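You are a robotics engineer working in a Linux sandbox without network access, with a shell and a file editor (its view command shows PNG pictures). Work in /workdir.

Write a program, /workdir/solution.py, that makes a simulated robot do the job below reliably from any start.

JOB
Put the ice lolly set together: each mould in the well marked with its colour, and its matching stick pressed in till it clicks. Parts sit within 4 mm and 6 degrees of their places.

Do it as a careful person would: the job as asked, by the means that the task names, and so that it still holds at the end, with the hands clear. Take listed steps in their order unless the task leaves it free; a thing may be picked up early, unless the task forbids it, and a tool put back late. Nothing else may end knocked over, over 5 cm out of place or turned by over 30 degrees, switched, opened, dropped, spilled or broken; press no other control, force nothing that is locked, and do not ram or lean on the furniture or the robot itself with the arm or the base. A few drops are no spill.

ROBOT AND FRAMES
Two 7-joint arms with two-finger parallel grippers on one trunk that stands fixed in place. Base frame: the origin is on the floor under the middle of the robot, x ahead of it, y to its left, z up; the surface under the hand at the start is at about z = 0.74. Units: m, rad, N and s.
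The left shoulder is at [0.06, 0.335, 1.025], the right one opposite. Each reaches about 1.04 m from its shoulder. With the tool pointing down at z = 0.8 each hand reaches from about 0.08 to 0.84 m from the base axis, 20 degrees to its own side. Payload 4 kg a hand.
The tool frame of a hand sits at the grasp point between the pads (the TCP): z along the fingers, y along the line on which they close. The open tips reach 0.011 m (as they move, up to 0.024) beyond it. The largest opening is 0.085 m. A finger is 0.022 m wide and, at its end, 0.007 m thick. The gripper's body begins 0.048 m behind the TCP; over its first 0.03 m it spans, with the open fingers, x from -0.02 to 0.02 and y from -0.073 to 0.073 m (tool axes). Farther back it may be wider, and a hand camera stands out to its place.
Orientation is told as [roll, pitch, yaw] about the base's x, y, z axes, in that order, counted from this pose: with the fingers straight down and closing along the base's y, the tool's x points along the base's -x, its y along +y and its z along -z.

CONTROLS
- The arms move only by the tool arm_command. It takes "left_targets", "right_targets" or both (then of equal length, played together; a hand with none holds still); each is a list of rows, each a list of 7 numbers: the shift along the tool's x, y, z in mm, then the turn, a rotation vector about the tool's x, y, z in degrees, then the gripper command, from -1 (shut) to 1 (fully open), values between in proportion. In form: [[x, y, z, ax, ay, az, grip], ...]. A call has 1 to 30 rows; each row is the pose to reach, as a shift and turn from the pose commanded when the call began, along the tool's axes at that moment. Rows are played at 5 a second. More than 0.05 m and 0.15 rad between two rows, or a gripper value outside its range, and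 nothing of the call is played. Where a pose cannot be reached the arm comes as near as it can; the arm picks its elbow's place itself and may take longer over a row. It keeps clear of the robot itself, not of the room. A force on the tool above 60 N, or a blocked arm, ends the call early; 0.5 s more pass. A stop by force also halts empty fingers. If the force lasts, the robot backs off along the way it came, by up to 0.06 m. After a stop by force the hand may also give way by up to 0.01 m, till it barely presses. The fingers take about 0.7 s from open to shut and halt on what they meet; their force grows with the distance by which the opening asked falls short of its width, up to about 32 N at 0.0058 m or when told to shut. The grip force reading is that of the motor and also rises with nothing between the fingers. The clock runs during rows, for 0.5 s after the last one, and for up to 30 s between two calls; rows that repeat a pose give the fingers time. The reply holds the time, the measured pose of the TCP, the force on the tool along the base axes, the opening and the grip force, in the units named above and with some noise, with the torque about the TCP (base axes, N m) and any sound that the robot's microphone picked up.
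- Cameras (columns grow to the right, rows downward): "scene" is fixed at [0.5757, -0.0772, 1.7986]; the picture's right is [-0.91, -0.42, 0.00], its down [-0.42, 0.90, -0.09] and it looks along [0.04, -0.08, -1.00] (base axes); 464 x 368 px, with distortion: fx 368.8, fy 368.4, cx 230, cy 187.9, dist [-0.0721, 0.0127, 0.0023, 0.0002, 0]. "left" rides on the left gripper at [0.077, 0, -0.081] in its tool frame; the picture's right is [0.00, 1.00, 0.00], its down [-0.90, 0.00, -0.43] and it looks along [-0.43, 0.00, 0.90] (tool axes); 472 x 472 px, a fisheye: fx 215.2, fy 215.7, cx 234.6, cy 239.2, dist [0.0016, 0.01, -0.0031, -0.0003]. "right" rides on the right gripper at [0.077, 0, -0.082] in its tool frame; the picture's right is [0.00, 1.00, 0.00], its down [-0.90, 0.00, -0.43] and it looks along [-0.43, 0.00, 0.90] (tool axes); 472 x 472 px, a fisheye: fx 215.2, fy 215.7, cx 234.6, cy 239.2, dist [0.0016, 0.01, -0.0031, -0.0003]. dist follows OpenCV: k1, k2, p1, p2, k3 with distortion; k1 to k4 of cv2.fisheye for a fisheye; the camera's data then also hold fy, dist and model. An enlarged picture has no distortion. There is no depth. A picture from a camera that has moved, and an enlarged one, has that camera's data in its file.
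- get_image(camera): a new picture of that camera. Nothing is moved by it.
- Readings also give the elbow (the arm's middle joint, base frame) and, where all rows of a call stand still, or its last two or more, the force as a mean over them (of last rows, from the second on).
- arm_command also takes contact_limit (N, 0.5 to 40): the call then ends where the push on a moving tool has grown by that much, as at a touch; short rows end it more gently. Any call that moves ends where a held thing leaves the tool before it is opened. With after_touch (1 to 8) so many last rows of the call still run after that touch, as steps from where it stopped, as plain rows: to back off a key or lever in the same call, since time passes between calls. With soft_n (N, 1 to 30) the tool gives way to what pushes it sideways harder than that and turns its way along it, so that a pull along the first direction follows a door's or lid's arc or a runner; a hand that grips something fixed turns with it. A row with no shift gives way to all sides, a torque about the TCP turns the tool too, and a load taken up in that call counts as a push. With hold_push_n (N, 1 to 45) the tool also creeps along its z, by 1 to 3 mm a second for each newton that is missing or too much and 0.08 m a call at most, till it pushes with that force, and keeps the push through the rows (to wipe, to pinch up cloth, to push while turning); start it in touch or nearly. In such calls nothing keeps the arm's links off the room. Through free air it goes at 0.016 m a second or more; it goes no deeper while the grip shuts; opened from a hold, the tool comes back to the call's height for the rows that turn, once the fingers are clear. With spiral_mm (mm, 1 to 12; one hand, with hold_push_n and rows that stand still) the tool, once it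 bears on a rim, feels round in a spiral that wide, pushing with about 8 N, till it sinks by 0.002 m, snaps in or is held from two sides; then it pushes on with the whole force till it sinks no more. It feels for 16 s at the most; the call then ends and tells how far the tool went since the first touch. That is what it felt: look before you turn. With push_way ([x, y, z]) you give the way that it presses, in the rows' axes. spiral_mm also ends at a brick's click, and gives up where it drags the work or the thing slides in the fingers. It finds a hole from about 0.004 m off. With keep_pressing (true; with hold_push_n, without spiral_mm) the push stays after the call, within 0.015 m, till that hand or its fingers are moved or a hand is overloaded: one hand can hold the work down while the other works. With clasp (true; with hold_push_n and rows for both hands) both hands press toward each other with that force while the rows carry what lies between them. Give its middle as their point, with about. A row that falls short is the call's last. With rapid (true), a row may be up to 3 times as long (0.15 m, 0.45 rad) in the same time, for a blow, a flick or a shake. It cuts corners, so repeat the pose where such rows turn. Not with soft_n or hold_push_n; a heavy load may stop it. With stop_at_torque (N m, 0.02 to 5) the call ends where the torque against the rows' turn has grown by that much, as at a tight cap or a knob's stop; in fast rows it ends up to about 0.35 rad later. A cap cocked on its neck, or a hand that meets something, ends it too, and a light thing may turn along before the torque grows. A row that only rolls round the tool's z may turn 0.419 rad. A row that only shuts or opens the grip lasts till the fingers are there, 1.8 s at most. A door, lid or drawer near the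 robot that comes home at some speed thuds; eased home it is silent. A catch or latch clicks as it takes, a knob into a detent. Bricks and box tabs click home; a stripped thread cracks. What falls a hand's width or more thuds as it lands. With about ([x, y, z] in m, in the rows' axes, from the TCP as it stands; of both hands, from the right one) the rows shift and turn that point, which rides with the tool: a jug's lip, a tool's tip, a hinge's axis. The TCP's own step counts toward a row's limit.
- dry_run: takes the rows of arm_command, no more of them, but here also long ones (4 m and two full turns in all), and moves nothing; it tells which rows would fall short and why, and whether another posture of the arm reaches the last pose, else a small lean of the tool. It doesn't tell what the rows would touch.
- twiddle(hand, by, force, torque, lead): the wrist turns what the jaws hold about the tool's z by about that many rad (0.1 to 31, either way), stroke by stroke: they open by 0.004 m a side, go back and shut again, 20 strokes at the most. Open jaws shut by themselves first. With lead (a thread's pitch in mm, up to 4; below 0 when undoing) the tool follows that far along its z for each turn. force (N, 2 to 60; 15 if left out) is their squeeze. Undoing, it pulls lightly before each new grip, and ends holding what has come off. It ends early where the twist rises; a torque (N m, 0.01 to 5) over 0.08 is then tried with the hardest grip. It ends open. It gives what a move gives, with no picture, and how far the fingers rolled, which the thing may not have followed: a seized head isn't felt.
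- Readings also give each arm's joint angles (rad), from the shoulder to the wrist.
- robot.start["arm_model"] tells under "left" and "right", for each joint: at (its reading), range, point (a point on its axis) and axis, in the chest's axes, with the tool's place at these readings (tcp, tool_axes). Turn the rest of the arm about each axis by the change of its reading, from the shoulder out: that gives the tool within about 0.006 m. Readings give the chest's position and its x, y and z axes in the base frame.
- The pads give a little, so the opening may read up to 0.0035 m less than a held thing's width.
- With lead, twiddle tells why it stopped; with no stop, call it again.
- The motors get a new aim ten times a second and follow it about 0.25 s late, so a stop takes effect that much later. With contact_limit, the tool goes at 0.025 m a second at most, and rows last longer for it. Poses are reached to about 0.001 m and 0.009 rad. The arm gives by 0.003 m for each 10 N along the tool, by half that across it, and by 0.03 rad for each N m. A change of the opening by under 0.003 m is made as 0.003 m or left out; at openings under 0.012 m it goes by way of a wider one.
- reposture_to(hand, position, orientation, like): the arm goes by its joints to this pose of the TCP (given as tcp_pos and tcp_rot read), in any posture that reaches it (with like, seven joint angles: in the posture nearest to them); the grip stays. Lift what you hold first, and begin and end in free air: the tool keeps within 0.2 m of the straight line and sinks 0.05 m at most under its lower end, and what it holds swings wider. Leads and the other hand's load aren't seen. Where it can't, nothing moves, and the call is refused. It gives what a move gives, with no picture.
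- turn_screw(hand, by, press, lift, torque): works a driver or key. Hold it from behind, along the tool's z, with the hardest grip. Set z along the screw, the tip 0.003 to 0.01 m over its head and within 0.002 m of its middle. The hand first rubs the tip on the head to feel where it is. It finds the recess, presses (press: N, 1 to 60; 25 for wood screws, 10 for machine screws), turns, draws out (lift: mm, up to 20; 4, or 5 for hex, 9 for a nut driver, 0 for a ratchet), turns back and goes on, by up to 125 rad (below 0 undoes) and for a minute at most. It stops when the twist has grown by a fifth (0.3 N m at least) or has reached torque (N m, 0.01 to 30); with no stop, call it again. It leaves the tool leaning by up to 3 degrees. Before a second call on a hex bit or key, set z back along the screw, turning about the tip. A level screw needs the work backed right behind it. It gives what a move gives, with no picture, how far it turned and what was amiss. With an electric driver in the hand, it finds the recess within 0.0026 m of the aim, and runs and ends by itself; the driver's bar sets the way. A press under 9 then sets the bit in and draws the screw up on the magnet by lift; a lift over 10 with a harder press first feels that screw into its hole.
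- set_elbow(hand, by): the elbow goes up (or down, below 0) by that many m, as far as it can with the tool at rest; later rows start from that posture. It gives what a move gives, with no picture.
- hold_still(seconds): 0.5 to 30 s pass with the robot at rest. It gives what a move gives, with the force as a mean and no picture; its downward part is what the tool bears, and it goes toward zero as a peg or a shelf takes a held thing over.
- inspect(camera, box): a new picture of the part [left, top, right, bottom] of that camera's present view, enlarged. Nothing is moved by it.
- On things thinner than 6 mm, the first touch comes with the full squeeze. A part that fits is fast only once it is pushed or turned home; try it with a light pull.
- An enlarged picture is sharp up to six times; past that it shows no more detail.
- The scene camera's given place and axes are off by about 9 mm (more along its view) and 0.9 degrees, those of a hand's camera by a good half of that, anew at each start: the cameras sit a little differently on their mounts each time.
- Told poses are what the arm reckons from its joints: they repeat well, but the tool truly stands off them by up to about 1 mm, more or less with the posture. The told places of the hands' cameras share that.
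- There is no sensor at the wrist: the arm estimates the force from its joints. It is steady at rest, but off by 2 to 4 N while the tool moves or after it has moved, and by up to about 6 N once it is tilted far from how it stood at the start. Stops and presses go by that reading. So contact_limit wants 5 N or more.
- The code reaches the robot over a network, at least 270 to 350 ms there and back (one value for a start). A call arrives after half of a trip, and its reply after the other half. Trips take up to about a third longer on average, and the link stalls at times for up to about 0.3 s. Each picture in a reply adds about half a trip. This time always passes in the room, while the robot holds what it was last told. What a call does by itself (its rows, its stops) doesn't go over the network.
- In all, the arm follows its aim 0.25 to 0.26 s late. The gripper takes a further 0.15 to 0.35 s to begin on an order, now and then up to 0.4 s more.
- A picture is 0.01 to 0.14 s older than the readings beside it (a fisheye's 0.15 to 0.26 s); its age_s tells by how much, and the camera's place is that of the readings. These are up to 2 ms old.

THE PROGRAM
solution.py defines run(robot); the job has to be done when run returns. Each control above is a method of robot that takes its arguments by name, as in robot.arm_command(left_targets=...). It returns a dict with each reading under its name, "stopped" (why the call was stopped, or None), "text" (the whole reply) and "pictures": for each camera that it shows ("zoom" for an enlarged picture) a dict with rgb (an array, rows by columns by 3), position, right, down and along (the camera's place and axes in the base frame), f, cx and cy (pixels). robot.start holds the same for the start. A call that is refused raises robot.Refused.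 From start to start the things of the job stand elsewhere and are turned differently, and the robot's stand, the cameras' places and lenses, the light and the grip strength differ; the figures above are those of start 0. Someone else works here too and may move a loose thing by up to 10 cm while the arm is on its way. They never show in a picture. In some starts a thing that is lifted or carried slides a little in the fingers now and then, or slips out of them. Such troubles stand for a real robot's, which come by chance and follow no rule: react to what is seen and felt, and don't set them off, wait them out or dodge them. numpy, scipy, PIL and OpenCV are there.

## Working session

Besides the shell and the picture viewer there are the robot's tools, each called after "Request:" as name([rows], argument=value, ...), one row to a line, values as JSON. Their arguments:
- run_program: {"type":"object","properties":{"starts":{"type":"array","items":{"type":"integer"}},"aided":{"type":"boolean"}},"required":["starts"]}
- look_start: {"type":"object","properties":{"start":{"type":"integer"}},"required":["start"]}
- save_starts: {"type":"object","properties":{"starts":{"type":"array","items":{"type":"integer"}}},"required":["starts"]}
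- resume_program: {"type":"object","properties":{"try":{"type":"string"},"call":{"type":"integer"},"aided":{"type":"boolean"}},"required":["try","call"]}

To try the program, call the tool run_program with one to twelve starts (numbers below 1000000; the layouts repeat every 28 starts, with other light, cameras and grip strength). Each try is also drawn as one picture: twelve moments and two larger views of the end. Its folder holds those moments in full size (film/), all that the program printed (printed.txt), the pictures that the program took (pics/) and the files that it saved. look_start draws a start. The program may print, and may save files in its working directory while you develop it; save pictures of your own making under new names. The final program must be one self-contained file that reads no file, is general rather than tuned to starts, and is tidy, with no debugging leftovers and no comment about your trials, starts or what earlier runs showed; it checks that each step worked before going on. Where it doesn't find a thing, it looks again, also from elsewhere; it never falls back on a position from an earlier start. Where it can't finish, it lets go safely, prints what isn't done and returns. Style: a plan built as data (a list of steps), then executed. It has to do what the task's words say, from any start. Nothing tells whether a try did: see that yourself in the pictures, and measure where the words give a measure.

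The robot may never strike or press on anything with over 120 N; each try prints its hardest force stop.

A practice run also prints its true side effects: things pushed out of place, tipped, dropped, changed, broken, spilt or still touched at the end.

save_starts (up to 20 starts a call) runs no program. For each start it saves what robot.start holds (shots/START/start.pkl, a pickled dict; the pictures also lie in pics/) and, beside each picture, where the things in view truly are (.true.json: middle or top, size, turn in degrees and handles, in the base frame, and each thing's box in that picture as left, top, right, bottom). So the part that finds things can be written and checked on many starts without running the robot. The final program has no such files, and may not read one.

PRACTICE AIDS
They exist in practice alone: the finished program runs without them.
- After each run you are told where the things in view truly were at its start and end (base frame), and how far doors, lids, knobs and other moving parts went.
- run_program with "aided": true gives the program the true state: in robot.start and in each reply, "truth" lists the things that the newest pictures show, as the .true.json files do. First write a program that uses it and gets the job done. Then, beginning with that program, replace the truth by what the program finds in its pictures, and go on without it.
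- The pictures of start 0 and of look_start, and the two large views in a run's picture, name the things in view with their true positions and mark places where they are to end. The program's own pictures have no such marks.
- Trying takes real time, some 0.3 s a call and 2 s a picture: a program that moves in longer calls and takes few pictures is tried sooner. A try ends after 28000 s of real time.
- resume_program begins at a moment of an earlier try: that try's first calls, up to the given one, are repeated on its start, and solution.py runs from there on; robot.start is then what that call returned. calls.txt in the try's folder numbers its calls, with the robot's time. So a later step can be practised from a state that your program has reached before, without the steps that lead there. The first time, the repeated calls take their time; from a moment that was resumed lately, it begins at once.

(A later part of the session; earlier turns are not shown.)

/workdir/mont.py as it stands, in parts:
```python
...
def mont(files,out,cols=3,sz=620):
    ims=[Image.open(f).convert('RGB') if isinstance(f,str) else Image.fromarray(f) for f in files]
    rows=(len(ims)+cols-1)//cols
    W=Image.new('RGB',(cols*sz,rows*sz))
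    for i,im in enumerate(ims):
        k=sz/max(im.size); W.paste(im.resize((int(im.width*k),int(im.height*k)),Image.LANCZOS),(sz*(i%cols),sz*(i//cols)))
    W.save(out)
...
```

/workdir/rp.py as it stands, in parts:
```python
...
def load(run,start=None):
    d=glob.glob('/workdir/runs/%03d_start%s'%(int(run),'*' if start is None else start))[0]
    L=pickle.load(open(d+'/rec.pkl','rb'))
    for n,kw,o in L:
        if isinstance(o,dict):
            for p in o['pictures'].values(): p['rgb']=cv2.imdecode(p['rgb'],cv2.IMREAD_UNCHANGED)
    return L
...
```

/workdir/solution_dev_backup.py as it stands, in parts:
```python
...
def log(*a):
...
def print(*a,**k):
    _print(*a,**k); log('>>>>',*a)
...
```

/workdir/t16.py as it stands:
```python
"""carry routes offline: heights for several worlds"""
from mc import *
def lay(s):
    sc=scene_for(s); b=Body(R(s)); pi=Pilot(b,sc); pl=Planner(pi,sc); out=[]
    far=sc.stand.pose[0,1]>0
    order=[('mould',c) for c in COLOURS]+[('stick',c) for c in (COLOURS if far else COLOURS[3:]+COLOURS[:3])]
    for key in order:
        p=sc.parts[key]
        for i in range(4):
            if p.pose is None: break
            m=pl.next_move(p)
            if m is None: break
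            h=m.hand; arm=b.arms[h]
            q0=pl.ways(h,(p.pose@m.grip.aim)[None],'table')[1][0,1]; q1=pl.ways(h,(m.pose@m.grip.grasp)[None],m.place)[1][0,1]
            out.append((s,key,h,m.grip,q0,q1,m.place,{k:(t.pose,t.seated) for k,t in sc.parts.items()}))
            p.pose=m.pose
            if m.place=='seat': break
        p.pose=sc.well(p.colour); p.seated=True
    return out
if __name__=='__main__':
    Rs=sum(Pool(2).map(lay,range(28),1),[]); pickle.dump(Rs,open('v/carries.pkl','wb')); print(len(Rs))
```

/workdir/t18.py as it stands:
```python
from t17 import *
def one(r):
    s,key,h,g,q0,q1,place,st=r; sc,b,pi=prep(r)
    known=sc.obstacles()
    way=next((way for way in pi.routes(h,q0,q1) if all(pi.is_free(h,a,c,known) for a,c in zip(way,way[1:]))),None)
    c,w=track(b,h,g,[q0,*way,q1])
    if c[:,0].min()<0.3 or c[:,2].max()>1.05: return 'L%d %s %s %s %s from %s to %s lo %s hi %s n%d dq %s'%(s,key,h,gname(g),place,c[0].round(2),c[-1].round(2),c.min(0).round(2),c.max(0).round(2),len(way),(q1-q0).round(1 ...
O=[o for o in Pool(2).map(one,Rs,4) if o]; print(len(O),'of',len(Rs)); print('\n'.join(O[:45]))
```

```bash
cd /workdir; ls runs/018_start56003/pics | head -8; cat mont.py; python3 - <<'E'
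import json,glob,numpy as np
fs=sorted(glob.glob('runs/018_start56003/pics/*.json'))
print(json.load(open(fs[5])))
for f in fs[:140]:
    d=json.load(open(f)); print(f.split('/')[-1][:-5],np.round(d['position'],2).tolist(),end=' | ')
E
```

```text
000_left.json
000_left.png
000_right.json
000_right.png
000_scene.json
000_scene.png
013_left.json
013_left.png
import sys
from PIL import Image
def mont(files,out,cols=3,sz=620):
    ims=[Image.open(f).convert('RGB') if isinstance(f,str) else Image.fromarray(f) for f in files]
    rows=(len(ims)+cols-1)//cols
    W=Image.new('RGB',(cols*sz,rows*sz))
    for i,im in enumerate(ims):
        k=sz/max(im.size); W.paste(im.resize((int(im.width*k),int(im.height*k)),Image.LANCZOS),(sz*(i%cols),sz*(i//cols)))
    W.save(out)
if __name__=='__main__':
    mont(sys.argv[3:],'/workdir/v/a.png',int(sys.argv[1]),int(sys.argv[2]))
{'position': [0.5465, 0.4288, 1.055], 'right': [0.2941, 0.9558, -0.0018], 'down': [0.7031, -0.2151, 0.6778], 'along': [0.6475, -0.2005, -0.7353], 'f': 215.2, 'cx': 234.6, 'cy': 239.2, 'fy': 215.7, 'dist': [0.0016, 0.01, -0.0031, -0.0003], 'model': 'fisheye', 'age_s': 0.165}
000_left [0.3, 0.04, 1.11] | 000_right [0.48, -0.4, 1.09] | 000_scene [0.19, -0.29, 2.31] | 013_left [0.34, 0.1, 1.08] | 017_left [0.34, 0.42, 1.08] | 026_left [0.55, 0.43, 1.06] | 035_left [0.55, 0.11, 1.05] | 052_right [0.34, -0.2, 1.08] | 056_right [0.34, -0.46, 1.08] | 064_right [0.34, -0.72, 1.08] | 068_right [0.55, -0.71, 1.06] | 076_right [0.55, -0.45, 1.05] | 079_right [0.55, -0.19, 1.06] | 083_zoom [0.73, -0.35, 1.05] | 087_zoom [0.58, -0.31, 1.0] | 092_zoom [0.75, -0.42, 0.99] | 097_zoom [0.64, -0.18, 0.96] | 10000_left [0.24, 0.66, 0.99] | 10007_left [0.34, 0.1, 1.08] | 1000_right [0.55, -0.45, 1.05] | 10010_left [0.34, 0.42, 1.08] |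 10016_left [0.55, 0.43, 1.05] | 10022_left [0.55, 0.11, 1.05] | 10033_right [0.34, -0.2, 1.08] | 10036_right [0.34, -0.45, 1.08] | 1003_right [0.55, -0.19, 1.06] | 10042_right [0.34, -0.72, 1.08] | 10045_right [0.55, -0.71, 1.05] | 10051_right [0.55, -0.45, 1.06] | 10054_right [0.55, -0.19, 1.06] | 10065_left [0.23, 0.52, 1.04] | 10070_left [0.1, 0.65, 0.95] | 10073_left [0.24, 0.66, 0.99] | 10080_left [0.39, 0.0, 1.08] | 10085_left [0.39, 0.32, 1.08] | 10091_left [0.6, 0.33, 1.05] | 10097_left [0.6, 0.01, 1.05] | 10108_right [0.39, -0.1, 1.08] | 10111_right [0.39, -0.36, 1.08] | 10117_right [0.39, -0.62, 1.08] | 10121_right [0.6, -0.61, 1.06] | 10127_right [0.6, -0.35, 1.06] | 10130_right [0.6, -0.09, 1.06] | 10144_left [0.34, 0.1, 1.08] | 10147_left [0.34, 0.42, 1.08] | 1014_left [0.23, 0.52, 1.04] | 10153_left [0.55, 0.43, 1.06] | 10160_left [0.55, 0.11, 1.06] | 10171_right [0.34, -0.2, 1.08] | 10174_right [0.34, -0.45, 1.08] | 10180_right [0.34, -0.72, 1.08] | 10183_right [0.55, -0.71, 1.05] | 10189_right [0.55, -0.45, 1.06] | 10192_right [0.55, -0.19, 1.06] | 1019_left [0.1, 0.66, 0.95] | 10203_left [0.23, 0.52, 1.04] | 10208_left [0.1, 0.66, 0.95] | 10211_left [0.24, 0.66, 0.99] | 10218_left [0.34, 0.1, 1.08] | 10221_left [0.34, 0.42, 1.08] | 10227_left [0.55, 0.43, 1.06] | 1022_left [0.24, 0.66, 0.99] | 10233_left [0.55, 0.11, 1.05] | 10244_right [0.34, -0.2, 1.08] | 10247_right [0.34, -0.45, 1.08] | 10253_right [0.34, -0.72, 1.08] | 10256_right [0.55, -0.71, 1.05] | 10262_right [0.55, -0.45, 1.06] | 10265_right [0.55, -0.19, 1.06] | 10276_left [0.23, 0.52, 1.04] | 10281_left [0.1, 0.66, 0.95] | 10284_left [0.24, 0.66, 0.99] | 10291_left [0.39, 0.0, 1.08] | 10296_left [0.39, 0.32, 1.08] | 1029_left [0.34, 0.1, 1.08] | 10302_left [0.6, 0.33, 1.05] | 10308_left [0.6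, 0.01, 1.05] | 10319_right [0.39, -0.1, 1.08] | 10322_right [0.39, -0.36, 1.08] | 10328_right [0.39, -0.62, 1.08] | 1032_left [0.34, 0.42, 1.08] | 10332_right [0.6, -0.61, 1.06] | 10338_right [0.6, -0.35, 1.06] | 10341_right [0.6, -0.09, 1.06] | 10355_left [0.34, 0.1, 1.08] | 10358_left [0.34, 0.42, 1.08] | 10364_left [0.55, 0.43, 1.06] | 10370_left [0.55, 0.11, 1.05] | 10381_right [0.34, -0.2, 1.08] | 10384_right [0.34, -0.46, 1.08] | 1038_left [0.55, 0.43, 1.06] | 10390_right [0.34, -0.72, 1.08] | 10393_right [0.55, -0.71, 1.05] | 10399_right [0.55, -0.45, 1.05] | 103_zoom [0.65, -0.55, 0.96] | 10402_right [0.55, -0.19, 1.06] | 10413_left [0.23, 0.52, 1.04] | 10418_left [0.1, 0.66, 0.95] | 10421_left [0.24, 0.66, 0.99] | 10428_left [0.34, 0.1, 1.08] | 10431_left [0.34, 0.42, 1.08] | 10437_left [0.55, 0.43, 1.05] | 10443_left [0.55, 0.11, 1.05] | 1044_left [0.55, 0.11, 1.05] | 10454_right [0.34, -0.2, 1.08] | 10457_right [0.34, -0.46, 1.08] | 10463_right [0.34, -0.72, 1.08] | 10466_right [0.55, -0.71, 1.05] | 10472_right [0.55, -0.45, 1.06] | 10475_right [0.55, -0.19, 1.05] | 10486_left [0.23, 0.52, 1.04] | 10491_left [0.1, 0.66, 0.95] | 10494_left [0.24, 0.66, 0.99] | 10501_left [0.39, 0.0, 1.08] | 10506_left [0.39, 0.32, 1.08] | 10512_left [0.6, 0.33, 1.05] | 10518_left [0.6, 0.01, 1.05] | 10529_right [0.39, -0.1, 1.08] | 10532_right [0.39, -0.35, 1.08] | 10538_right [0.39, -0.62, 1.08] | 10542_right [0.6, -0.61, 1.05] | 10548_right [0.6, -0.35, 1.06] | 10551_right [0.6, -0.09, 1.06] | 10565_left [0.34, 0.1, 1.08] | 10568_left [0.34, 0.42, 1.08] | 1056_right [0.34, -0.2, 1.08] | 10574_left [0.55, 0.43, 1.06] | 10580_left [0.55, 0.11, 1.05] | 10591_right [0.34, -0.2, 1.08] | 10594_right [0.34, -0.45, 1.08] | 1059_right [0.34, -0.46, 1.08] | 10600_right [0.34, -0.72, 1.08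] | 10603_right [0.55, -0.71, 1.06] | 10609_right [0.55, -0.45, 1.06] | 10612_right [0.55, -0.19, 1.05] | 10623_left [0.23, 0.52, 1.04] | 10628_left [0.1, 0.65, 0.95] | 10631_left [0.24, 0.66, 0.99] | 10638_left [0.34, 0.1, 1.08] | 10641_left [0.34, 0.42, 1.08] | 
```

```bash
cd /workdir && python3 - <<'E'
import json,glob,numpy as np
from mont import mont
fs=sorted(glob.glob('runs/018_start56003/pics/*.json'),key=lambda f:int(f.split('/')[-1].split('_')[0]))
sel=[f for f in fs if 150<int(f.split('/')[-1].split('_')[0])<420]
for f in sel:
    d=json.load(open(f)); print(f.split('/')[-1][:-5],np.round(d['position'],2).tolist(),end=' | ')
sel=[f[:-5]+'.png' for f in sel if 235<int(f.split('/')[-1].split('_')[0])<345]
print(); print([s.split('/')[-1] for s in sel])
mont(sel[:35],'v/a.png',7,270)
E
```

```text
154_zoom [0.44, -0.38, 0.92] | 159_right [0.69, -0.31, 0.99] | 160_zoom [0.69, -0.31, 0.99] | 161_zoom [0.69, -0.31, 0.99] | 163_zoom [0.69, -0.3, 0.93] | 164_zoom [0.69, -0.3, 0.93] | 173_zoom [0.66, -0.3, 0.97] | 177_right [0.56, -0.37, 0.97] | 178_zoom [0.56, -0.37, 0.97] | 180_zoom [0.54, -0.37, 0.91] | 186_zoom [0.52, -0.37, 0.92] | 192_right [0.61, -0.3, 0.99] | 193_zoom [0.61, -0.3, 0.99] | 194_zoom [0.61, -0.3, 0.99] | 196_zoom [0.61, -0.3, 0.93] | 197_zoom [0.61, -0.3, 0.93] | 204_zoom [0.58, -0.3, 0.97] | 208_right [0.54, -0.14, 0.97] | 209_zoom [0.54, -0.14, 0.97] | 211_zoom [0.54, -0.15, 0.91] | 216_zoom [0.54, -0.17, 0.92] | 221_right [0.54, -0.29, 0.99] | 222_zoom [0.54, -0.29, 0.99] | 223_zoom [0.54, -0.29, 0.99] | 225_zoom [0.54, -0.29, 0.93] | 226_zoom [0.54, -0.29, 0.93] | 234_zoom [0.51, -0.29, 0.97] | 237_right [0.6, -0.03, 0.97] | 238_zoom [0.6, -0.03, 0.97] | 241_zoom [0.61, -0.04, 0.92] | 246_zoom [0.62, -0.05, 0.92] | 250_right [0.69, -0.13, 1.04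] | 253_right [0.58, -0.04, 0.99] | 257_right [0.55, -0.2, 0.99] | 261_right [0.68, -0.12, 0.91] | 262_zoom [0.68, -0.12, 0.91] | 264_zoom [0.69, -0.13, 0.86] | 276_right [0.77, -0.19, 1.02] | 279_right [0.66, -0.1, 0.98] | 285_right [0.71, -0.34, 0.97] | 292_right [0.84, -0.21, 0.99] | 301_right [0.77, -0.2, 1.04] | 304_right [0.7, -0.34, 0.99] | 309_right [0.62, -0.06, 0.95] | 320_left [0.69, -0.18, 0.97] | 321_zoom [0.69, -0.18, 0.97] | 323_zoom [0.71, -0.19, 0.92] | 329_zoom [0.73, -0.21, 0.93] | 333_left [0.36, -0.06, 0.93] | 334_zoom [0.36, -0.06, 0.93] | 340_zoom [0.32, -0.08, 0.97] | 349_left [0.48, 0.01, 0.95] | 350_zoom [0.48, 0.01, 0.95] | 352_zoom [0.46, -0.0, 0.9] | 357_zoom [0.43, -0.02, 0.93] | 364_left [0.39, 0.05, 1.04] | 367_left [0.29, -0.06, 0.99] | 372_left [0.29, 0.16, 0.99] | 375_left [0.34, 0.1, 1.08] | 378_left [0.34, 0.42, 1.08] | 385_left [0.55, 0.43, 1.06] | 391_left [0.55, 0.11, 1.05] | 403_right [0.34, -0.2, 1.08] | 406_right [0.34, -0.45, 1.08] | 413_right [0.34, -0.72, 1.08] | 416_right [0.55, -0.71, 1.06] | 
['237_right.png', '238_zoom.png', '241_zoom.png', '246_zoom.png', '250_right.png', '253_right.png', '257_right.png', '261_right.png', '262_zoom.png', '264_zoom.png', '276_right.png', '279_right.png', '285_right.png', '292_right.png', '301_right.png', '304_right.png', '309_right.png', '320_left.png', '321_zoom.png', '323_zoom.png', '329_zoom.png', '333_left.png', '334_zoom.png', '340_zoom.png']
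```

View /workdir/v/a.png

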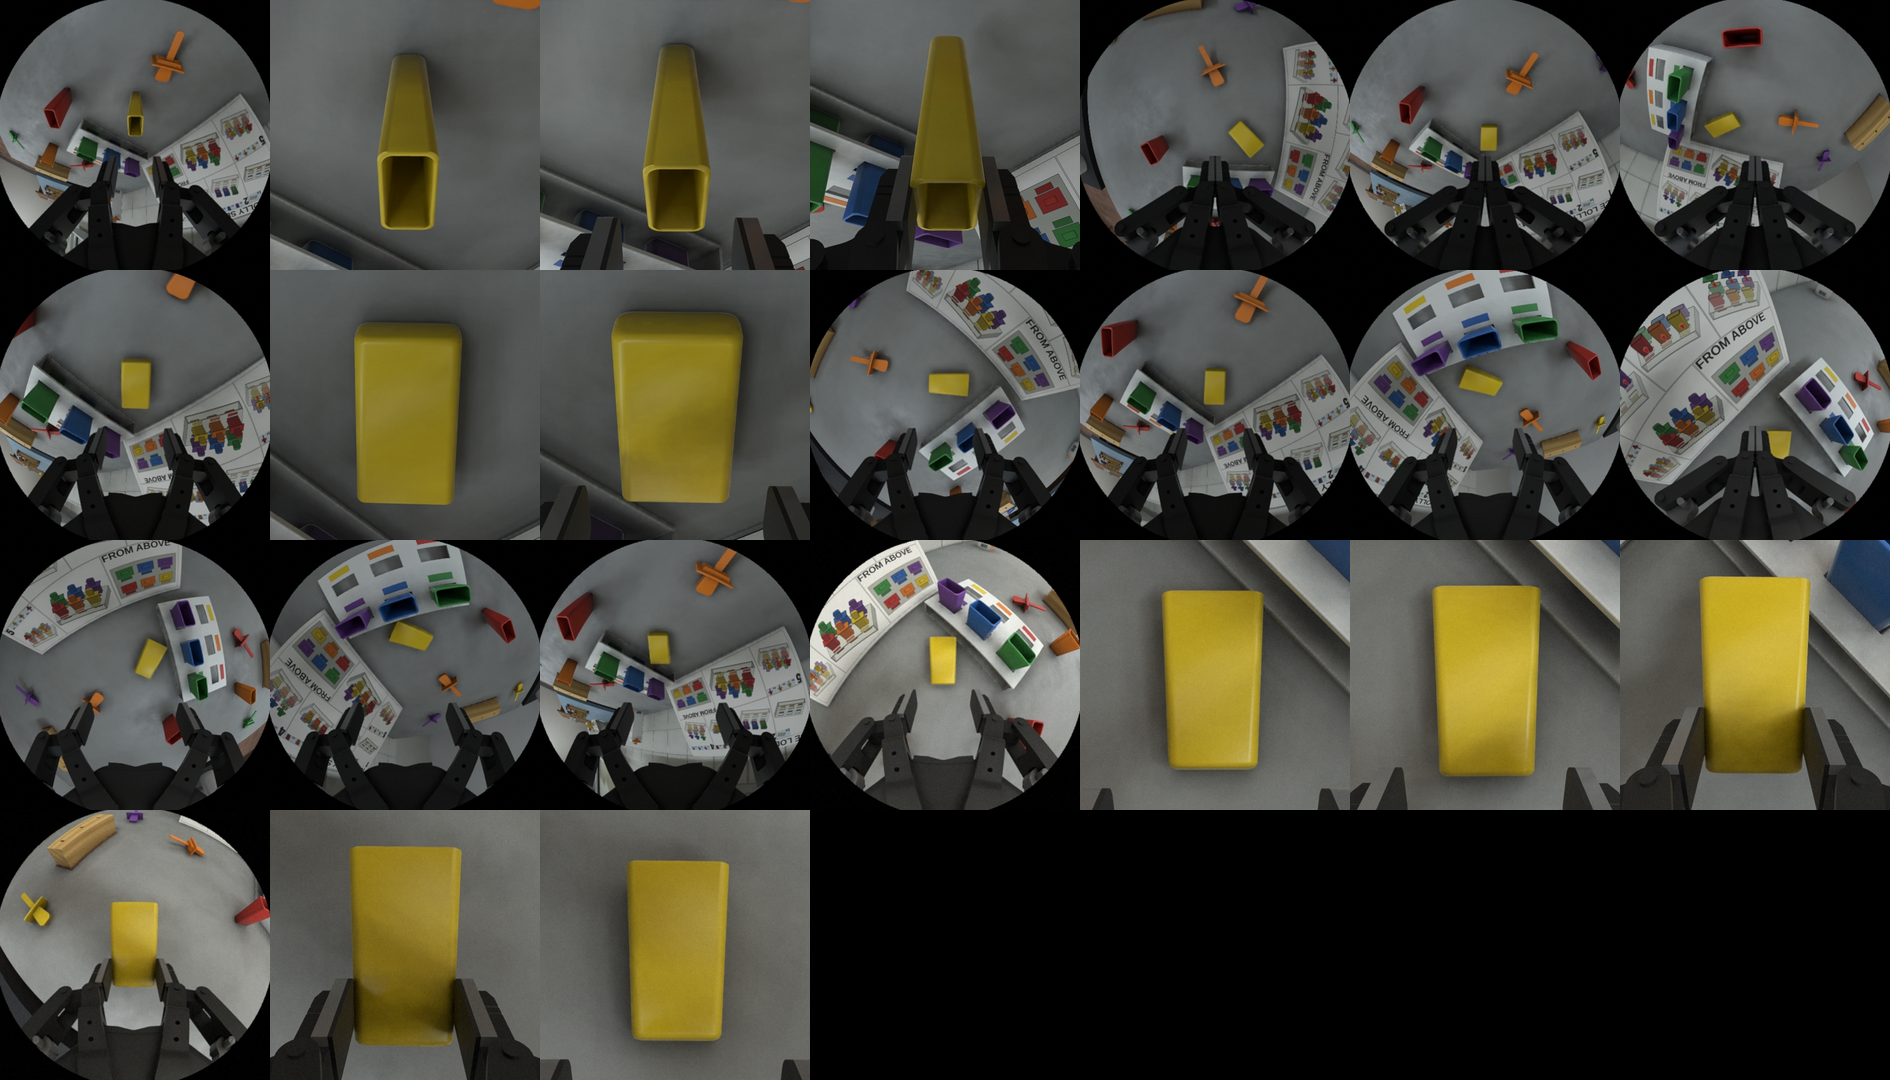

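```bash
cd /workdir && sed -n 258,300p runs/018_start56003/calls.txt | tr '\n' '|'; echo; sed -n 352,364p runs/018_start56003/calls.txt | tr '\n' '|'; cat > solution.py <<'E'
def run(robot):
    s=robot.start
    print({k:v for k,v in s.items() if k not in ('pictures','arm_model')})
    for c in ('right','scene','left'): robot.get_image(camera=c)
    o=robot.hold_still(seconds=1); print(o['text'])
    for t in o.get('truth',[]): print(t)
E
```

```text
258 653.7 s arm_command|259 654.1 s get_image|260 660.3 s arm_command|261 666.2 s arm_command|262 668.2 s arm_command|263 669.9 s arm_command|264 670.3 s get_image|265 678.8 s arm_command|266 684.7 s arm_command|267 689.6 s arm_command|268 691.2 s arm_command|269 692.7 s arm_command|270 698.7 s arm_command|271 704.6 s arm_command|272 706.1 s arm_command|273 708.2 s arm_command|274 708.6 s get_image|275 709.3 s inspect|276 711.5 s arm_command|277 712.0 s inspect|278 713.7 s arm_command|279 716.5 s arm_command|280 718.5 s arm_command|281 721.8 s arm_command|282 722.3 s inspect|283 725.8 s arm_command|284 730.5 s arm_command|285 733.4 s arm_command|286 733.9 s get_image|287 734.5 s inspect|288 737.7 s arm_command|289 739.7 s arm_command|290 741.2 s arm_command|291 743.3 s arm_command|292 745.3 s arm_command|293 745.7 s inspect|294 749.6 s arm_command|295 752.1 s arm_command|296 758.0 s arm_command|297 763.6 s arm_command|298 765.7 s reposture_to|299 767.8 s reposture_to|300 770.8 s arm_command|
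352 915.2 s get_image|353 918.4 s arm_command|354 920.0 s arm_command|355 920.4 s get_image|356 926.5 s arm_command|357 932.5 s arm_command|358 938.3 s arm_command|359 939.6 s arm_command|360 941.1 s arm_command|361 941.6 s get_image|362 944.8 s arm_command|363 946.3 s arm_command|364 946.7 s get_image|
```

```bash
cd /workdir && python3 - <<'E'
import glob
fs=sorted([f.split('/')[-1][:-5] for f in glob.glob('runs/018_start56003/pics/*.json') if not f.split('/')[-1].startswith('000')],key=lambda f:int(f.split('_')[0]))
C=[l.split() for l in open('runs/018_start56003/calls.txt')]
P=[c for c in C if c[-1] in('get_image','inspect')]
print(len(fs),len(P))
for f,c in zip(fs,P):
    if 236<int(f.split('_')[0])<370: print(f,c[0],c[1],c[-1][:3],end=' | ')
E
```

```text
2166 2166
237_right 197 515.6 get | 238_zoom 198 516.4 ins | 241_zoom 200 519.0 ins | 246_zoom 205 529.0 ins | 250_right 209 536.7 get | 253_right 212 542.1 get | 257_right 215 548.4 get | 261_right 219 559.4 get | 262_zoom 220 560.1 ins | 264_zoom 222 563.0 ins | 276_right 233 586.3 get | 279_right 236 593.8 get | 285_right 241 610.1 get | 292_right 248 625.9 get | 301_right 256 646.8 get | 304_right 259 654.1 get | 309_right 264 670.3 get | 320_left 274 708.6 get | 321_zoom 275 709.3 ins | 323_zoom 277 712.0 ins | 329_zoom 282 722.3 ins | 333_left 286 733.9 get | 334_zoom 287 734.5 ins | 340_zoom 293 745.7 ins | 349_left 301 771.2 get | 350_zoom 302 771.9 ins | 352_zoom 304 774.5 ins | 357_zoom 309 784.8 ins | 364_left 315 801.6 get | 367_left 318 807.3 get | 
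```

Request:
resume_program(try="018_start56003", call=226, aided=true)

```text
start 56003: the program ran to its end; ended at 576 s after 4 calls; force stops 0; side effects: none; picture: runs/019_start56003/film.png
truly, at the start (base frame, m): lolly stand middle [0.724, -0.343, 0.76], turned -4.0 degrees; red lolly mould middle [0.553, -0.219, 0.782], turned -65.0 degrees; orange lolly mould middle [0.546, -0.474, 0.782], turned -178.0 degrees; yellow lolly mould middle [0.691, -0.146, 0.782], turned 126.0 degrees; green lolly mould middle [0.525, -0.289, 0.782], turned -98.0 degrees; blue lolly mould middle [0.411, -0.366, 0.782], turned -4.0 degrees; purple lolly mould middle [0.555, -0.402, 0.782], turned -10.0 degrees; red lolly stick middle [0.683, -0.522, 0.76], turned 111.0 degrees; orange lolly stick middle [0.677, -0.031, 0.76], turned 27.0 degrees; yellow lolly stick middle [0.35, 0.168, 0.76], turned -8.0 degrees; green lolly stick middle [0.365, -0.549, 0.76], turned -109.0 degrees; blue lolly stick middle [0.586, -0.822, 0.76], turned 33.0 degrees; purple lolly stick middle [0.791, 0.187, 0.76], turned -69.0 degrees; stick holder middle [0.56, 0.2, 0.772], turned -90.0 degrees; stick holder middle [0.56, -0.68, 0.772], turned -90.0 degrees
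truly, at the end (base frame, m): lolly stand middle [0.724, -0.343, 0.76], turned -5.0 degrees; orange lolly mould middle [0.546, -0.474, 0.782], turned -178.0 degrees; yellow lolly mould middle [0.77, -0.208, 0.751], turned -137.0 degrees; green lolly mould middle [0.653, -0.301, 0.786], turned -5.0 degrees; blue lolly mould middle [0.728, -0.307, 0.786], turned 175.0 degrees; purple lolly mould middle [0.802, -0.314, 0.786], turned -5.0 degrees; red lolly stick middle [0.683, -0.522, 0.76], turned 111.0 degrees; orange lolly stick middle [0.677, -0.031, 0.76], turned 27.0 degrees; yellow lolly stick middle [0.35, 0.168, 0.76], turned -8.0 degrees; green lolly stick middle [0.365, -0.549, 0.76], turned -109.0 degrees; blue lolly stick middle [0.586, -0.822, 0.76], turned 33.0 degrees; purple lolly stick middle [0.791, 0.187, 0.76], turned -69.0 degrees; leaflet middle [0.974, -0.159, 0.873], turned -89.0 degrees
53
left_finger_force: 0.0
left_joint angles: [-0.545, 0.14, 0.374, 1.611, -0.108, 1.318, -2.508]
left_elbow: [0.1089, 0.3661, 1.4409]
right_tcp_pos: [0.7724, -0.2098, 0.7971]
right_tcp_rot: [-0.005, -0.379, -0.782]
right_force: [0.3, -1.3, -2.2]
right_mean force: [0.3, -1.28, -2.11]
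right_torque: [0.06, -0.03, -0.02]
right_width: 0.0
right_finger_force: 33.1
right_joint angles: [0.152, 1.154, -0.447, 0.869, 0.845, 1.126, 1.681]
right_elbow: [0.4398, -0.278, 1.1981]
chest position: [-0.0002, 0.0001, 1.0247]
chest axes: [[1.0, 0.0, 0.0], [0.0, 1.0, 0.0], [0.0, 0.0, 1.0]]
{'name': 'lolly stand', 'centre': [0.724, -0.343, 0.76], 'size': [0.236, 0.136, 0.04], 'yaw': -5.0, 'tilt': 0, 'foot_top_z': [0.74, 0.78]}
{'name': 'orange lolly mould', 'centre': [0.546, -0.474, 0.782], 'size': [0.05, 0.026, 0.085], 'yaw': -178.0, 'tilt': 0, 'foot_top_z': [0.74, 0.825]}
{'name': 'yellow lolly mould', 'centre': [0.77, -0.208, 0.751], 'size': [0.05, 0.026, 0.085], 'yaw': -137.0, 'tilt': 87, 'foot_top_z': [0.736, 0.766]}
{'name': 'green lolly mould', 'centre': [0.653, -0.301, 0.786], 'size': [0.05, 0.026, 0.085], 'yaw': -5.0, 'tilt': 0, 'foot_top_z': [0.744, 0.829]}
{'name': 'blue lolly mould', 'centre': [0.728, -0.307, 0.786], 'size': [0.05, 0.026, 0.085], 'yaw': 175.0, 'tilt': 0, 'foot_top_z': [0.744, 0.829]}
{'name': 'purple lolly mould', 'centre': [0.802, -0.314, 0.786], 'size': [0.05, 0.026, 0.085], 'yaw': -5.0, 'tilt': 0, 'foot_top_z': [0.744, 0.829]}
{'name': 'red lolly stick', 'centre': [0.683, -0.522, 0.76], 'size': [0.058, 0.034, 0.104], 'yaw': 111.0, 'tilt': 106, 'foot_top_z': [0.729, 0.791]}
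{'name': 'orange lolly stick', 'centre': [0.677, -0.031, 0.76], 'size': [0.058, 0.034, 0.104], 'yaw': 27.0, 'tilt': 106, 'foot_top_z': [0.729, 0.791]}
{'name': 'yellow lolly stick', 'centre': [0.35, 0.168, 0.76], 'size': [0.058, 0.034, 0.104], 'yaw': -8.0, 'tilt': 106, 'foot_top_z': [0.729, 0.791]}
{'name': 'green lolly stick', 'centre': [0.365, -0.549, 0.76], 'size': [0.058, 0.034, 0.104], 'yaw': -109.0, 'tilt': 106, 'foot_top_z': [0.729, 0.791]}
{'name': 'blue lolly stick', 'centre': [0.586, -0.822, 0.76], 'size': [0.058, 0.034, 0.104], 'yaw': 33.0, 'tilt': 106, 'foot_top_z': [0.729, 0.791]}
{'name': 'purple lolly stick', 'centre': [0.791, 0.187, 0.76], 'size': [0.058, 0.034, 0.104], 'yaw': -69.0, 'tilt': 106, 'foot_top_z': [0.729, 0.791]}
{'name': 'leaflet', 'centre': [0.974, -0.159, 0.873], 'size': [0.42, 0.193, 0.265], 'yaw': -89.0, 'tilt': 0, 'foot_top_z': [0.74, 1.005]}
```

```bash
cd /workdir; python3 - <<'E'
import pickle,glob,numpy as np
for d in sorted(glob.glob('runs/01[78]_start*')):
    try: L=pickle.load(open(d+'/rec.pkl','rb'))
    except Exception: continue
    out=[]; last=None; n=0
    for i,(nm,kw,o) in enumerate(L):
        if nm=='reposture_to':
            h=kw['hand']; n+=1
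            if last[h+'_finger_force']>10 and last[h+'_width']>0.004: out.append('%d:z%.2f>%.2f d%.2f dq%.1f%s'%(i,last[h+'_tcp_pos'][2],kw['position'][2],np.linalg.norm(np.array(kw['position'])-last[h+'_tcp_pos']),np.abs(np.array(kw['like'])-last[h+'_joint angles']).max(),'' if isinstance(o,dict) else ' REF'))
        if isinstance(o,dict) and 'left_tcp_pos' in o: last=o
    g=[l for l in open(d+'/log.txt') if 'glide' in l]
    print(d[5:],'swings',n,'notkept',sum('False' in l for l in g),'held:',out)
E
```

```text
017_start110088 swings 33 notkept 0 held: ['331:z1.01>1.01 d0.00 dq0.4', '332:z1.01>1.01 d0.00 dq0.4', '362:z0.94>0.94 d0.00 dq0.3', '363:z0.94>0.94 d0.00 dq0.3', '392:z1.01>1.01 d0.00 dq0.3', '393:z1.01>1.01 d0.00 dq0.3', '448:z1.17>1.17 d0.00 dq0.4', '449:z1.17>1.17 d0.00 dq0.4', '482:z1.17>1.17 d0.00 dq0.3', '483:z1.17>1.17 d0.00 dq0.3']
017_start137445 swings 17 notkept 0 held: []
017_start164802 swings 42 notkept 0 held: ['766:z1.02>1.02 d0.00 dq0.3', '767:z1.02>1.02 d0.00 dq0.3']
017_start192159 swings 36 notkept 0 held: ['184:z1.14>1.14 d0.00 dq0.3', '185:z1.14>1.14 d0.00 dq0.3', '308:z1.17>1.17 d0.00 dq0.3', '309:z1.17>1.17 d0.00 dq0.4', '440:z1.09>1.09 d0.00 dq0.5', '479:z1.17>1.17 d0.00 dq0.5', '480:z1.17>1.17 d0.00 dq0.6', '514:z1.01>1.01 d0.00 dq0.3', '515:z1.01>1.01 d0.00 dq0.4', '576:z1.17>1.17 d0.00 dq0.3', '577:z1.17>1.17 d0.00 dq0.3']
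017_start219516 swings 41 notkept 0 held: ['177:z1.03>1.02 d0.00 dq0.3', '178:z1.02>1.02 d0.00 dq0.3', '326:z1.17>1.17 d0.00 dq0.4', '327:z1.17>1.17 d0.00 dq0.4', '420:z1.17>1.17 d0.00 dq0.4', '421:z1.17>1.17 d0.00 dq0.4', '422:z1.17>1.17 d0.00 dq0.4', '464:z0.94>0.94 d0.00 dq0.3', '465:z0.94>0.94 d0.00 dq0.3', '494:z1.17>1.17 d0.00 dq0.3', '495:z1.17>1.17 d0.00 dq0.3', '658:z1.05>1.05 d0.00 dq0.4', '659:z1.05>1.05 d0.00 dq0.4']
017_start246873 swings 29 notkept 0 held: ['110:z1.03>1.03 d0.00 dq0.3', '111:z1.03>1.03 d0.00 dq0.3', '112:z1.03>1.03 d0.00 dq0.4', '204:z1.06>1.06 d0.00 dq0.3', '205:z1.06>1.06 d0.00 dq0.3', '345:z1.17>1.17 d0.00 dq0.5']
017_start274230 swings 39 notkept 0 held: ['215:z1.06>1.06 d0.00 dq0.4', '216:z1.06>1.06 d0.00 dq0.4', '247:z1.06>1.06 d0.00 dq0.3', '248:z1.06>1.06 d0.00 dq0.2', '351:z1.05>1.05 d0.00 dq0.5', '352:z1.05>1.05 d0.00 dq0.5', '409:z1.09>1.09 d0.00 dq0.5', '506:z1.09>1.09 d0.00 dq0.4', '507:z1.09>1.09 d0.00 dq0.4', '567:z1.17>1.17 d0.00 dq0.4', '568:z1.17>1.17 d0.00 dq0.4']
017_start28017 swings 38 notkept 0 held: ['116:z1.02>1.03 d0.00 dq0.5', '301:z1.02>1.02 d0.00 dq0.4', '302:z1.02>1.02 d0.00 dq0.4', '426:z1.01>1.01 d0.00 dq0.5', '492:z1.01>1.01 d0.00 dq0.3', '493:z1.01>1.01 d0.00 dq0.4', '494:z1.01>1.01 d0.00 dq0.4', '527:z1.01>1.01 d0.00 dq0.3', '528:z1.01>1.01 d0.00 dq0.3', '588:z1.01>1.01 d0.00 dq0.5']
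017_start301587 swings 34 notkept 0 held: ['142:z1.06>1.06 d0.00 dq0.3', '143:z1.06>1.06 d0.00 dq0.3', '296:z1.17>1.18 d0.00 dq0.5', '456:z1.08>1.08 d0.00 dq0.3', '457:z1.08>1.08 d0.00 dq0.4', '505:z1.17>1.17 d0.00 dq0.4', '506:z1.17>1.17 d0.00 dq0.4', '635:z1.17>1.17 d0.00 dq0.3', '636:z1.17>1.17 d0.00 dq0.3', '705:z1.05>1.05 d0.00 dq0.4', '706:z1.05>1.05 d0.00 dq0.4', '766:z1.01>1.01 d0.00 dq0.4', '767:z1.01>1.01 d0.00 dq0.4']
017_start55374 swings 51 notkept 0 held: ['119:z1.02>1.02 d0.00 dq0.3', '120:z1.02>1.02 d0.00 dq0.4', '148:z1.03>1.03 d0.00 dq0.5', '204:z1.07>1.07 d0.00 dq0.4', '205:z1.07>1.07 d0.00 dq0.4', '206:z1.07>1.07 d0.00 dq0.4', '241:z1.02>1.02 d0.00 dq0.3', '242:z1.02>1.02 d0.00 dq0.3', '273:z1.07>1.07 d0.00 dq0.3', '274:z1.07>1.07 d0.00 dq0.3', '341:z1.08>1.08 d0.00 dq0.3', '342:z1.08>1.08 d0.00 dq0.3', '381:z1.01>1.01 d0.00 dq0.4', '382:z1.01>1.01 d0.00 dq0.7', '383:z1.01>1.01 d0.00 dq0.8', '384:z1.01>1.01 d0.00 dq0.4', '427:z1.17>1.17 d0.00 dq0.3', '428:z1.17>1.17 d0.00 dq0.4', '459:z0.94>0.94 d0.00 dq0.3', '460:z0.94>0.94 d0.00 dq0.2', '543:z1.17>1.17 d0.00 dq0.3', '544:z1.17>1.17 d0.00 dq0.3']
017_start8 swings 40 notkept 0 held: []
017_start82731 swings 37 notkept 0 held: ['208:z1.02>1.02 d0.00 dq0.3', '209:z1.02>1.02 d0.00 dq0.3', '354:z0.94>0.94 d0.00 dq0.3', '355:z0.94>0.94 d0.00 dq0.3']
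018_start210559 swings 24 notkept 0 held: ['431:z1.04>1.04 d0.00 dq0.3', '432:z1.04>1.04 d0.00 dq0.3', '462:z1.17>1.17 d0.00 dq0.3', '463:z1.17>1.17 d0.00 dq0.3', '522:z1.17>1.17 d0.00 dq0.5', '590:z1.05>1.05 d0.00 dq0.4', '591:z1.05>1.05 d0.00 dq0.4', '650:z1.01>1.01 d0.00 dq0.4', '651:z1.01>1.01 d0.00 dq0.4']
018_start290619 swings 59 notkept 0 held: ['285:z0.94>0.94 d0.00 dq0.3', '286:z0.94>0.94 d0.00 dq0.3', '639:z1.05>1.05 d0.00 dq0.3', '640:z1.05>1.05 d0.00 dq0.4', '736:z1.08>1.08 d0.00 dq0.2', '737:z1.08>1.08 d0.00 dq0.3', '807:z0.96>0.96 d0.00 dq0.3', '808:z0.95>0.96 d0.00 dq0.3', '841:z1.17>1.17 d0.00 dq0.4', '842:z1.17>1.17 d0.00 dq0.5']
018_start455258 swings 18 notkept 0 held: ['503:z1.05>1.05 d0.00 dq0.3', '504:z1.05>1.05 d0.00 dq0.3', '543:z1.17>1.17 d0.00 dq0.3', '544:z1.17>1.17 d0.00 dq0.3']
018_start459802 swings 34 notkept 1 held: ['446:z1.03>1.03 d0.00 dq0.3', '447:z1.03>1.03 d0.00 dq0.3']
018_start471541 swings 51 notkept 0 held: ['189:z1.03>1.03 d0.00 dq0.3', '190:z1.02>1.03 d0.00 dq0.3', '277:z1.02>1.02 d0.00 dq0.3', '278:z1.02>1.02 d0.00 dq0.3', '311:z1.14>1.14 d0.00 dq0.3', '312:z1.14>1.14 d0.00 dq0.3', '419:z1.02>1.02 d0.00 dq0.5', '517:z1.08>1.08 d0.00 dq0.3', '518:z1.08>1.08 d0.00 dq0.3', '550:z0.94>0.94 d0.00 dq0.3', '551:z0.94>0.94 d0.00 dq0.3', '611:z1.16>1.17 d0.00 dq0.5', '612:z1.17>1.17 d0.00 dq0.5', '613:z1.17>1.17 d0.00 dq0.5', '614:z1.17>1.17 d0.00 dq0.4', '650:z1.17>1.17 d0.00 dq0.5', '682:z1.04>1.04 d0.00 dq0.3', '683:z1.04>1.04 d0.00 dq0.4']
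018_start660710 swings 31 notkept 0 held: ['355:z1.01>1.01 d0.00 dq0.4', '356:z1.01>1.01 d0.00 dq1.1 REF', '357:z1.01>1.01 d0.00 dq1.3', '358:z1.01>1.01 d0.00 dq0.5', '453:z0.94>0.94 d0.00 dq0.3', '454:z0.94>0.94 d0.00 dq0.3']
018_start685036 swings 35 notkept 0 held: ['274:z1.02>1.02 d0.00 dq0.5', '308:z1.05>1.05 d0.00 dq0.4', '309:z1.05>1.05 d0.00 dq0.4', '453:z1.01>1.01 d0.00 dq0.3', '454:z1.01>1.01 d0.00 dq0.3', '547:z1.17>1.17 d0.00 dq0.3', '548:z1.17>1.17 d0.00 dq0.3', '611:z1.17>1.17 d0.00 dq0.3', '612:z1.17>1.17 d0.00 dq0.3', '677:z1.17>1.17 d0.00 dq0.3', '678:z1.17>1.17 d0.00 dq0.3']
018_start857246 swings 37 notkept 0 held: ['223:z1.06>1.06 d0.00 dq0.4', '224:z1.06>1.06 d0.00 dq0.4', '255:z1.06>1.06 d0.00 dq0.2', '256:z1.06>1.06 d0.00 dq0.2', '324:z1.08>1.08 d0.00 dq0.3', '325:z1.08>1.08 d0.00 dq0.3', '368:z1.05>1.05 d0.00 dq0.5', '369:z1.05>1.05 d0.00 dq0.5', '457:z1.17>1.17 d0.00 dq0.4', '458:z1.17>1.17 d0.00 dq0.4', '524:z1.09>1.09 d0.00 dq0.4', '525:z1.09>1.09 d0.00 dq0.4', '588:z1.17>1.17 d0.00 dq0.4', '589:z1.17>1.17 d0.00 dq0.4']
018_start863531 swings 22 notkept 0 held: ['238:z1.07>1.06 d0.00 dq0.3', '239:z1.06>1.06 d0.00 dq0.3', '456:z1.17>1.17 d0.00 dq0.3', '457:z1.17>1.17 d0.00 dq0.3', '562:z1.01>1.01 d0.00 dq0.3', '563:z1.01>1.01 d0.00 dq0.3']
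018_start975421 swings 42 notkept 0 held: ['159:z1.07>1.07 d0.00 dq0.4', '160:z1.06>1.07 d0.00 dq0.5', '161:z1.07>1.07 d0.00 dq0.4', '474:z1.08>1.08 d0.00 dq0.5', '490:z0.95>0.95 d0.00 dq0.3', '491:z0.95>0.95 d0.00 dq0.3', '649:z1.02>1.02 d0.00 dq0.5']
018_start97963 swings 30 notkept 0 held: ['215:z1.03>1.03 d0.00 dq0.3', '216:z1.02>1.03 d0.00 dq0.3', '364:z0.94>0.94 d0.00 dq0.3', '365:z0.94>0.94 d0.00 dq0.3', '393:z1.09>1.09 d0.00 dq0.5', '604:z1.17>1.17 d0.00 dq0.3', '605:z1.17>1.17 d0.00 dq0.3']
```

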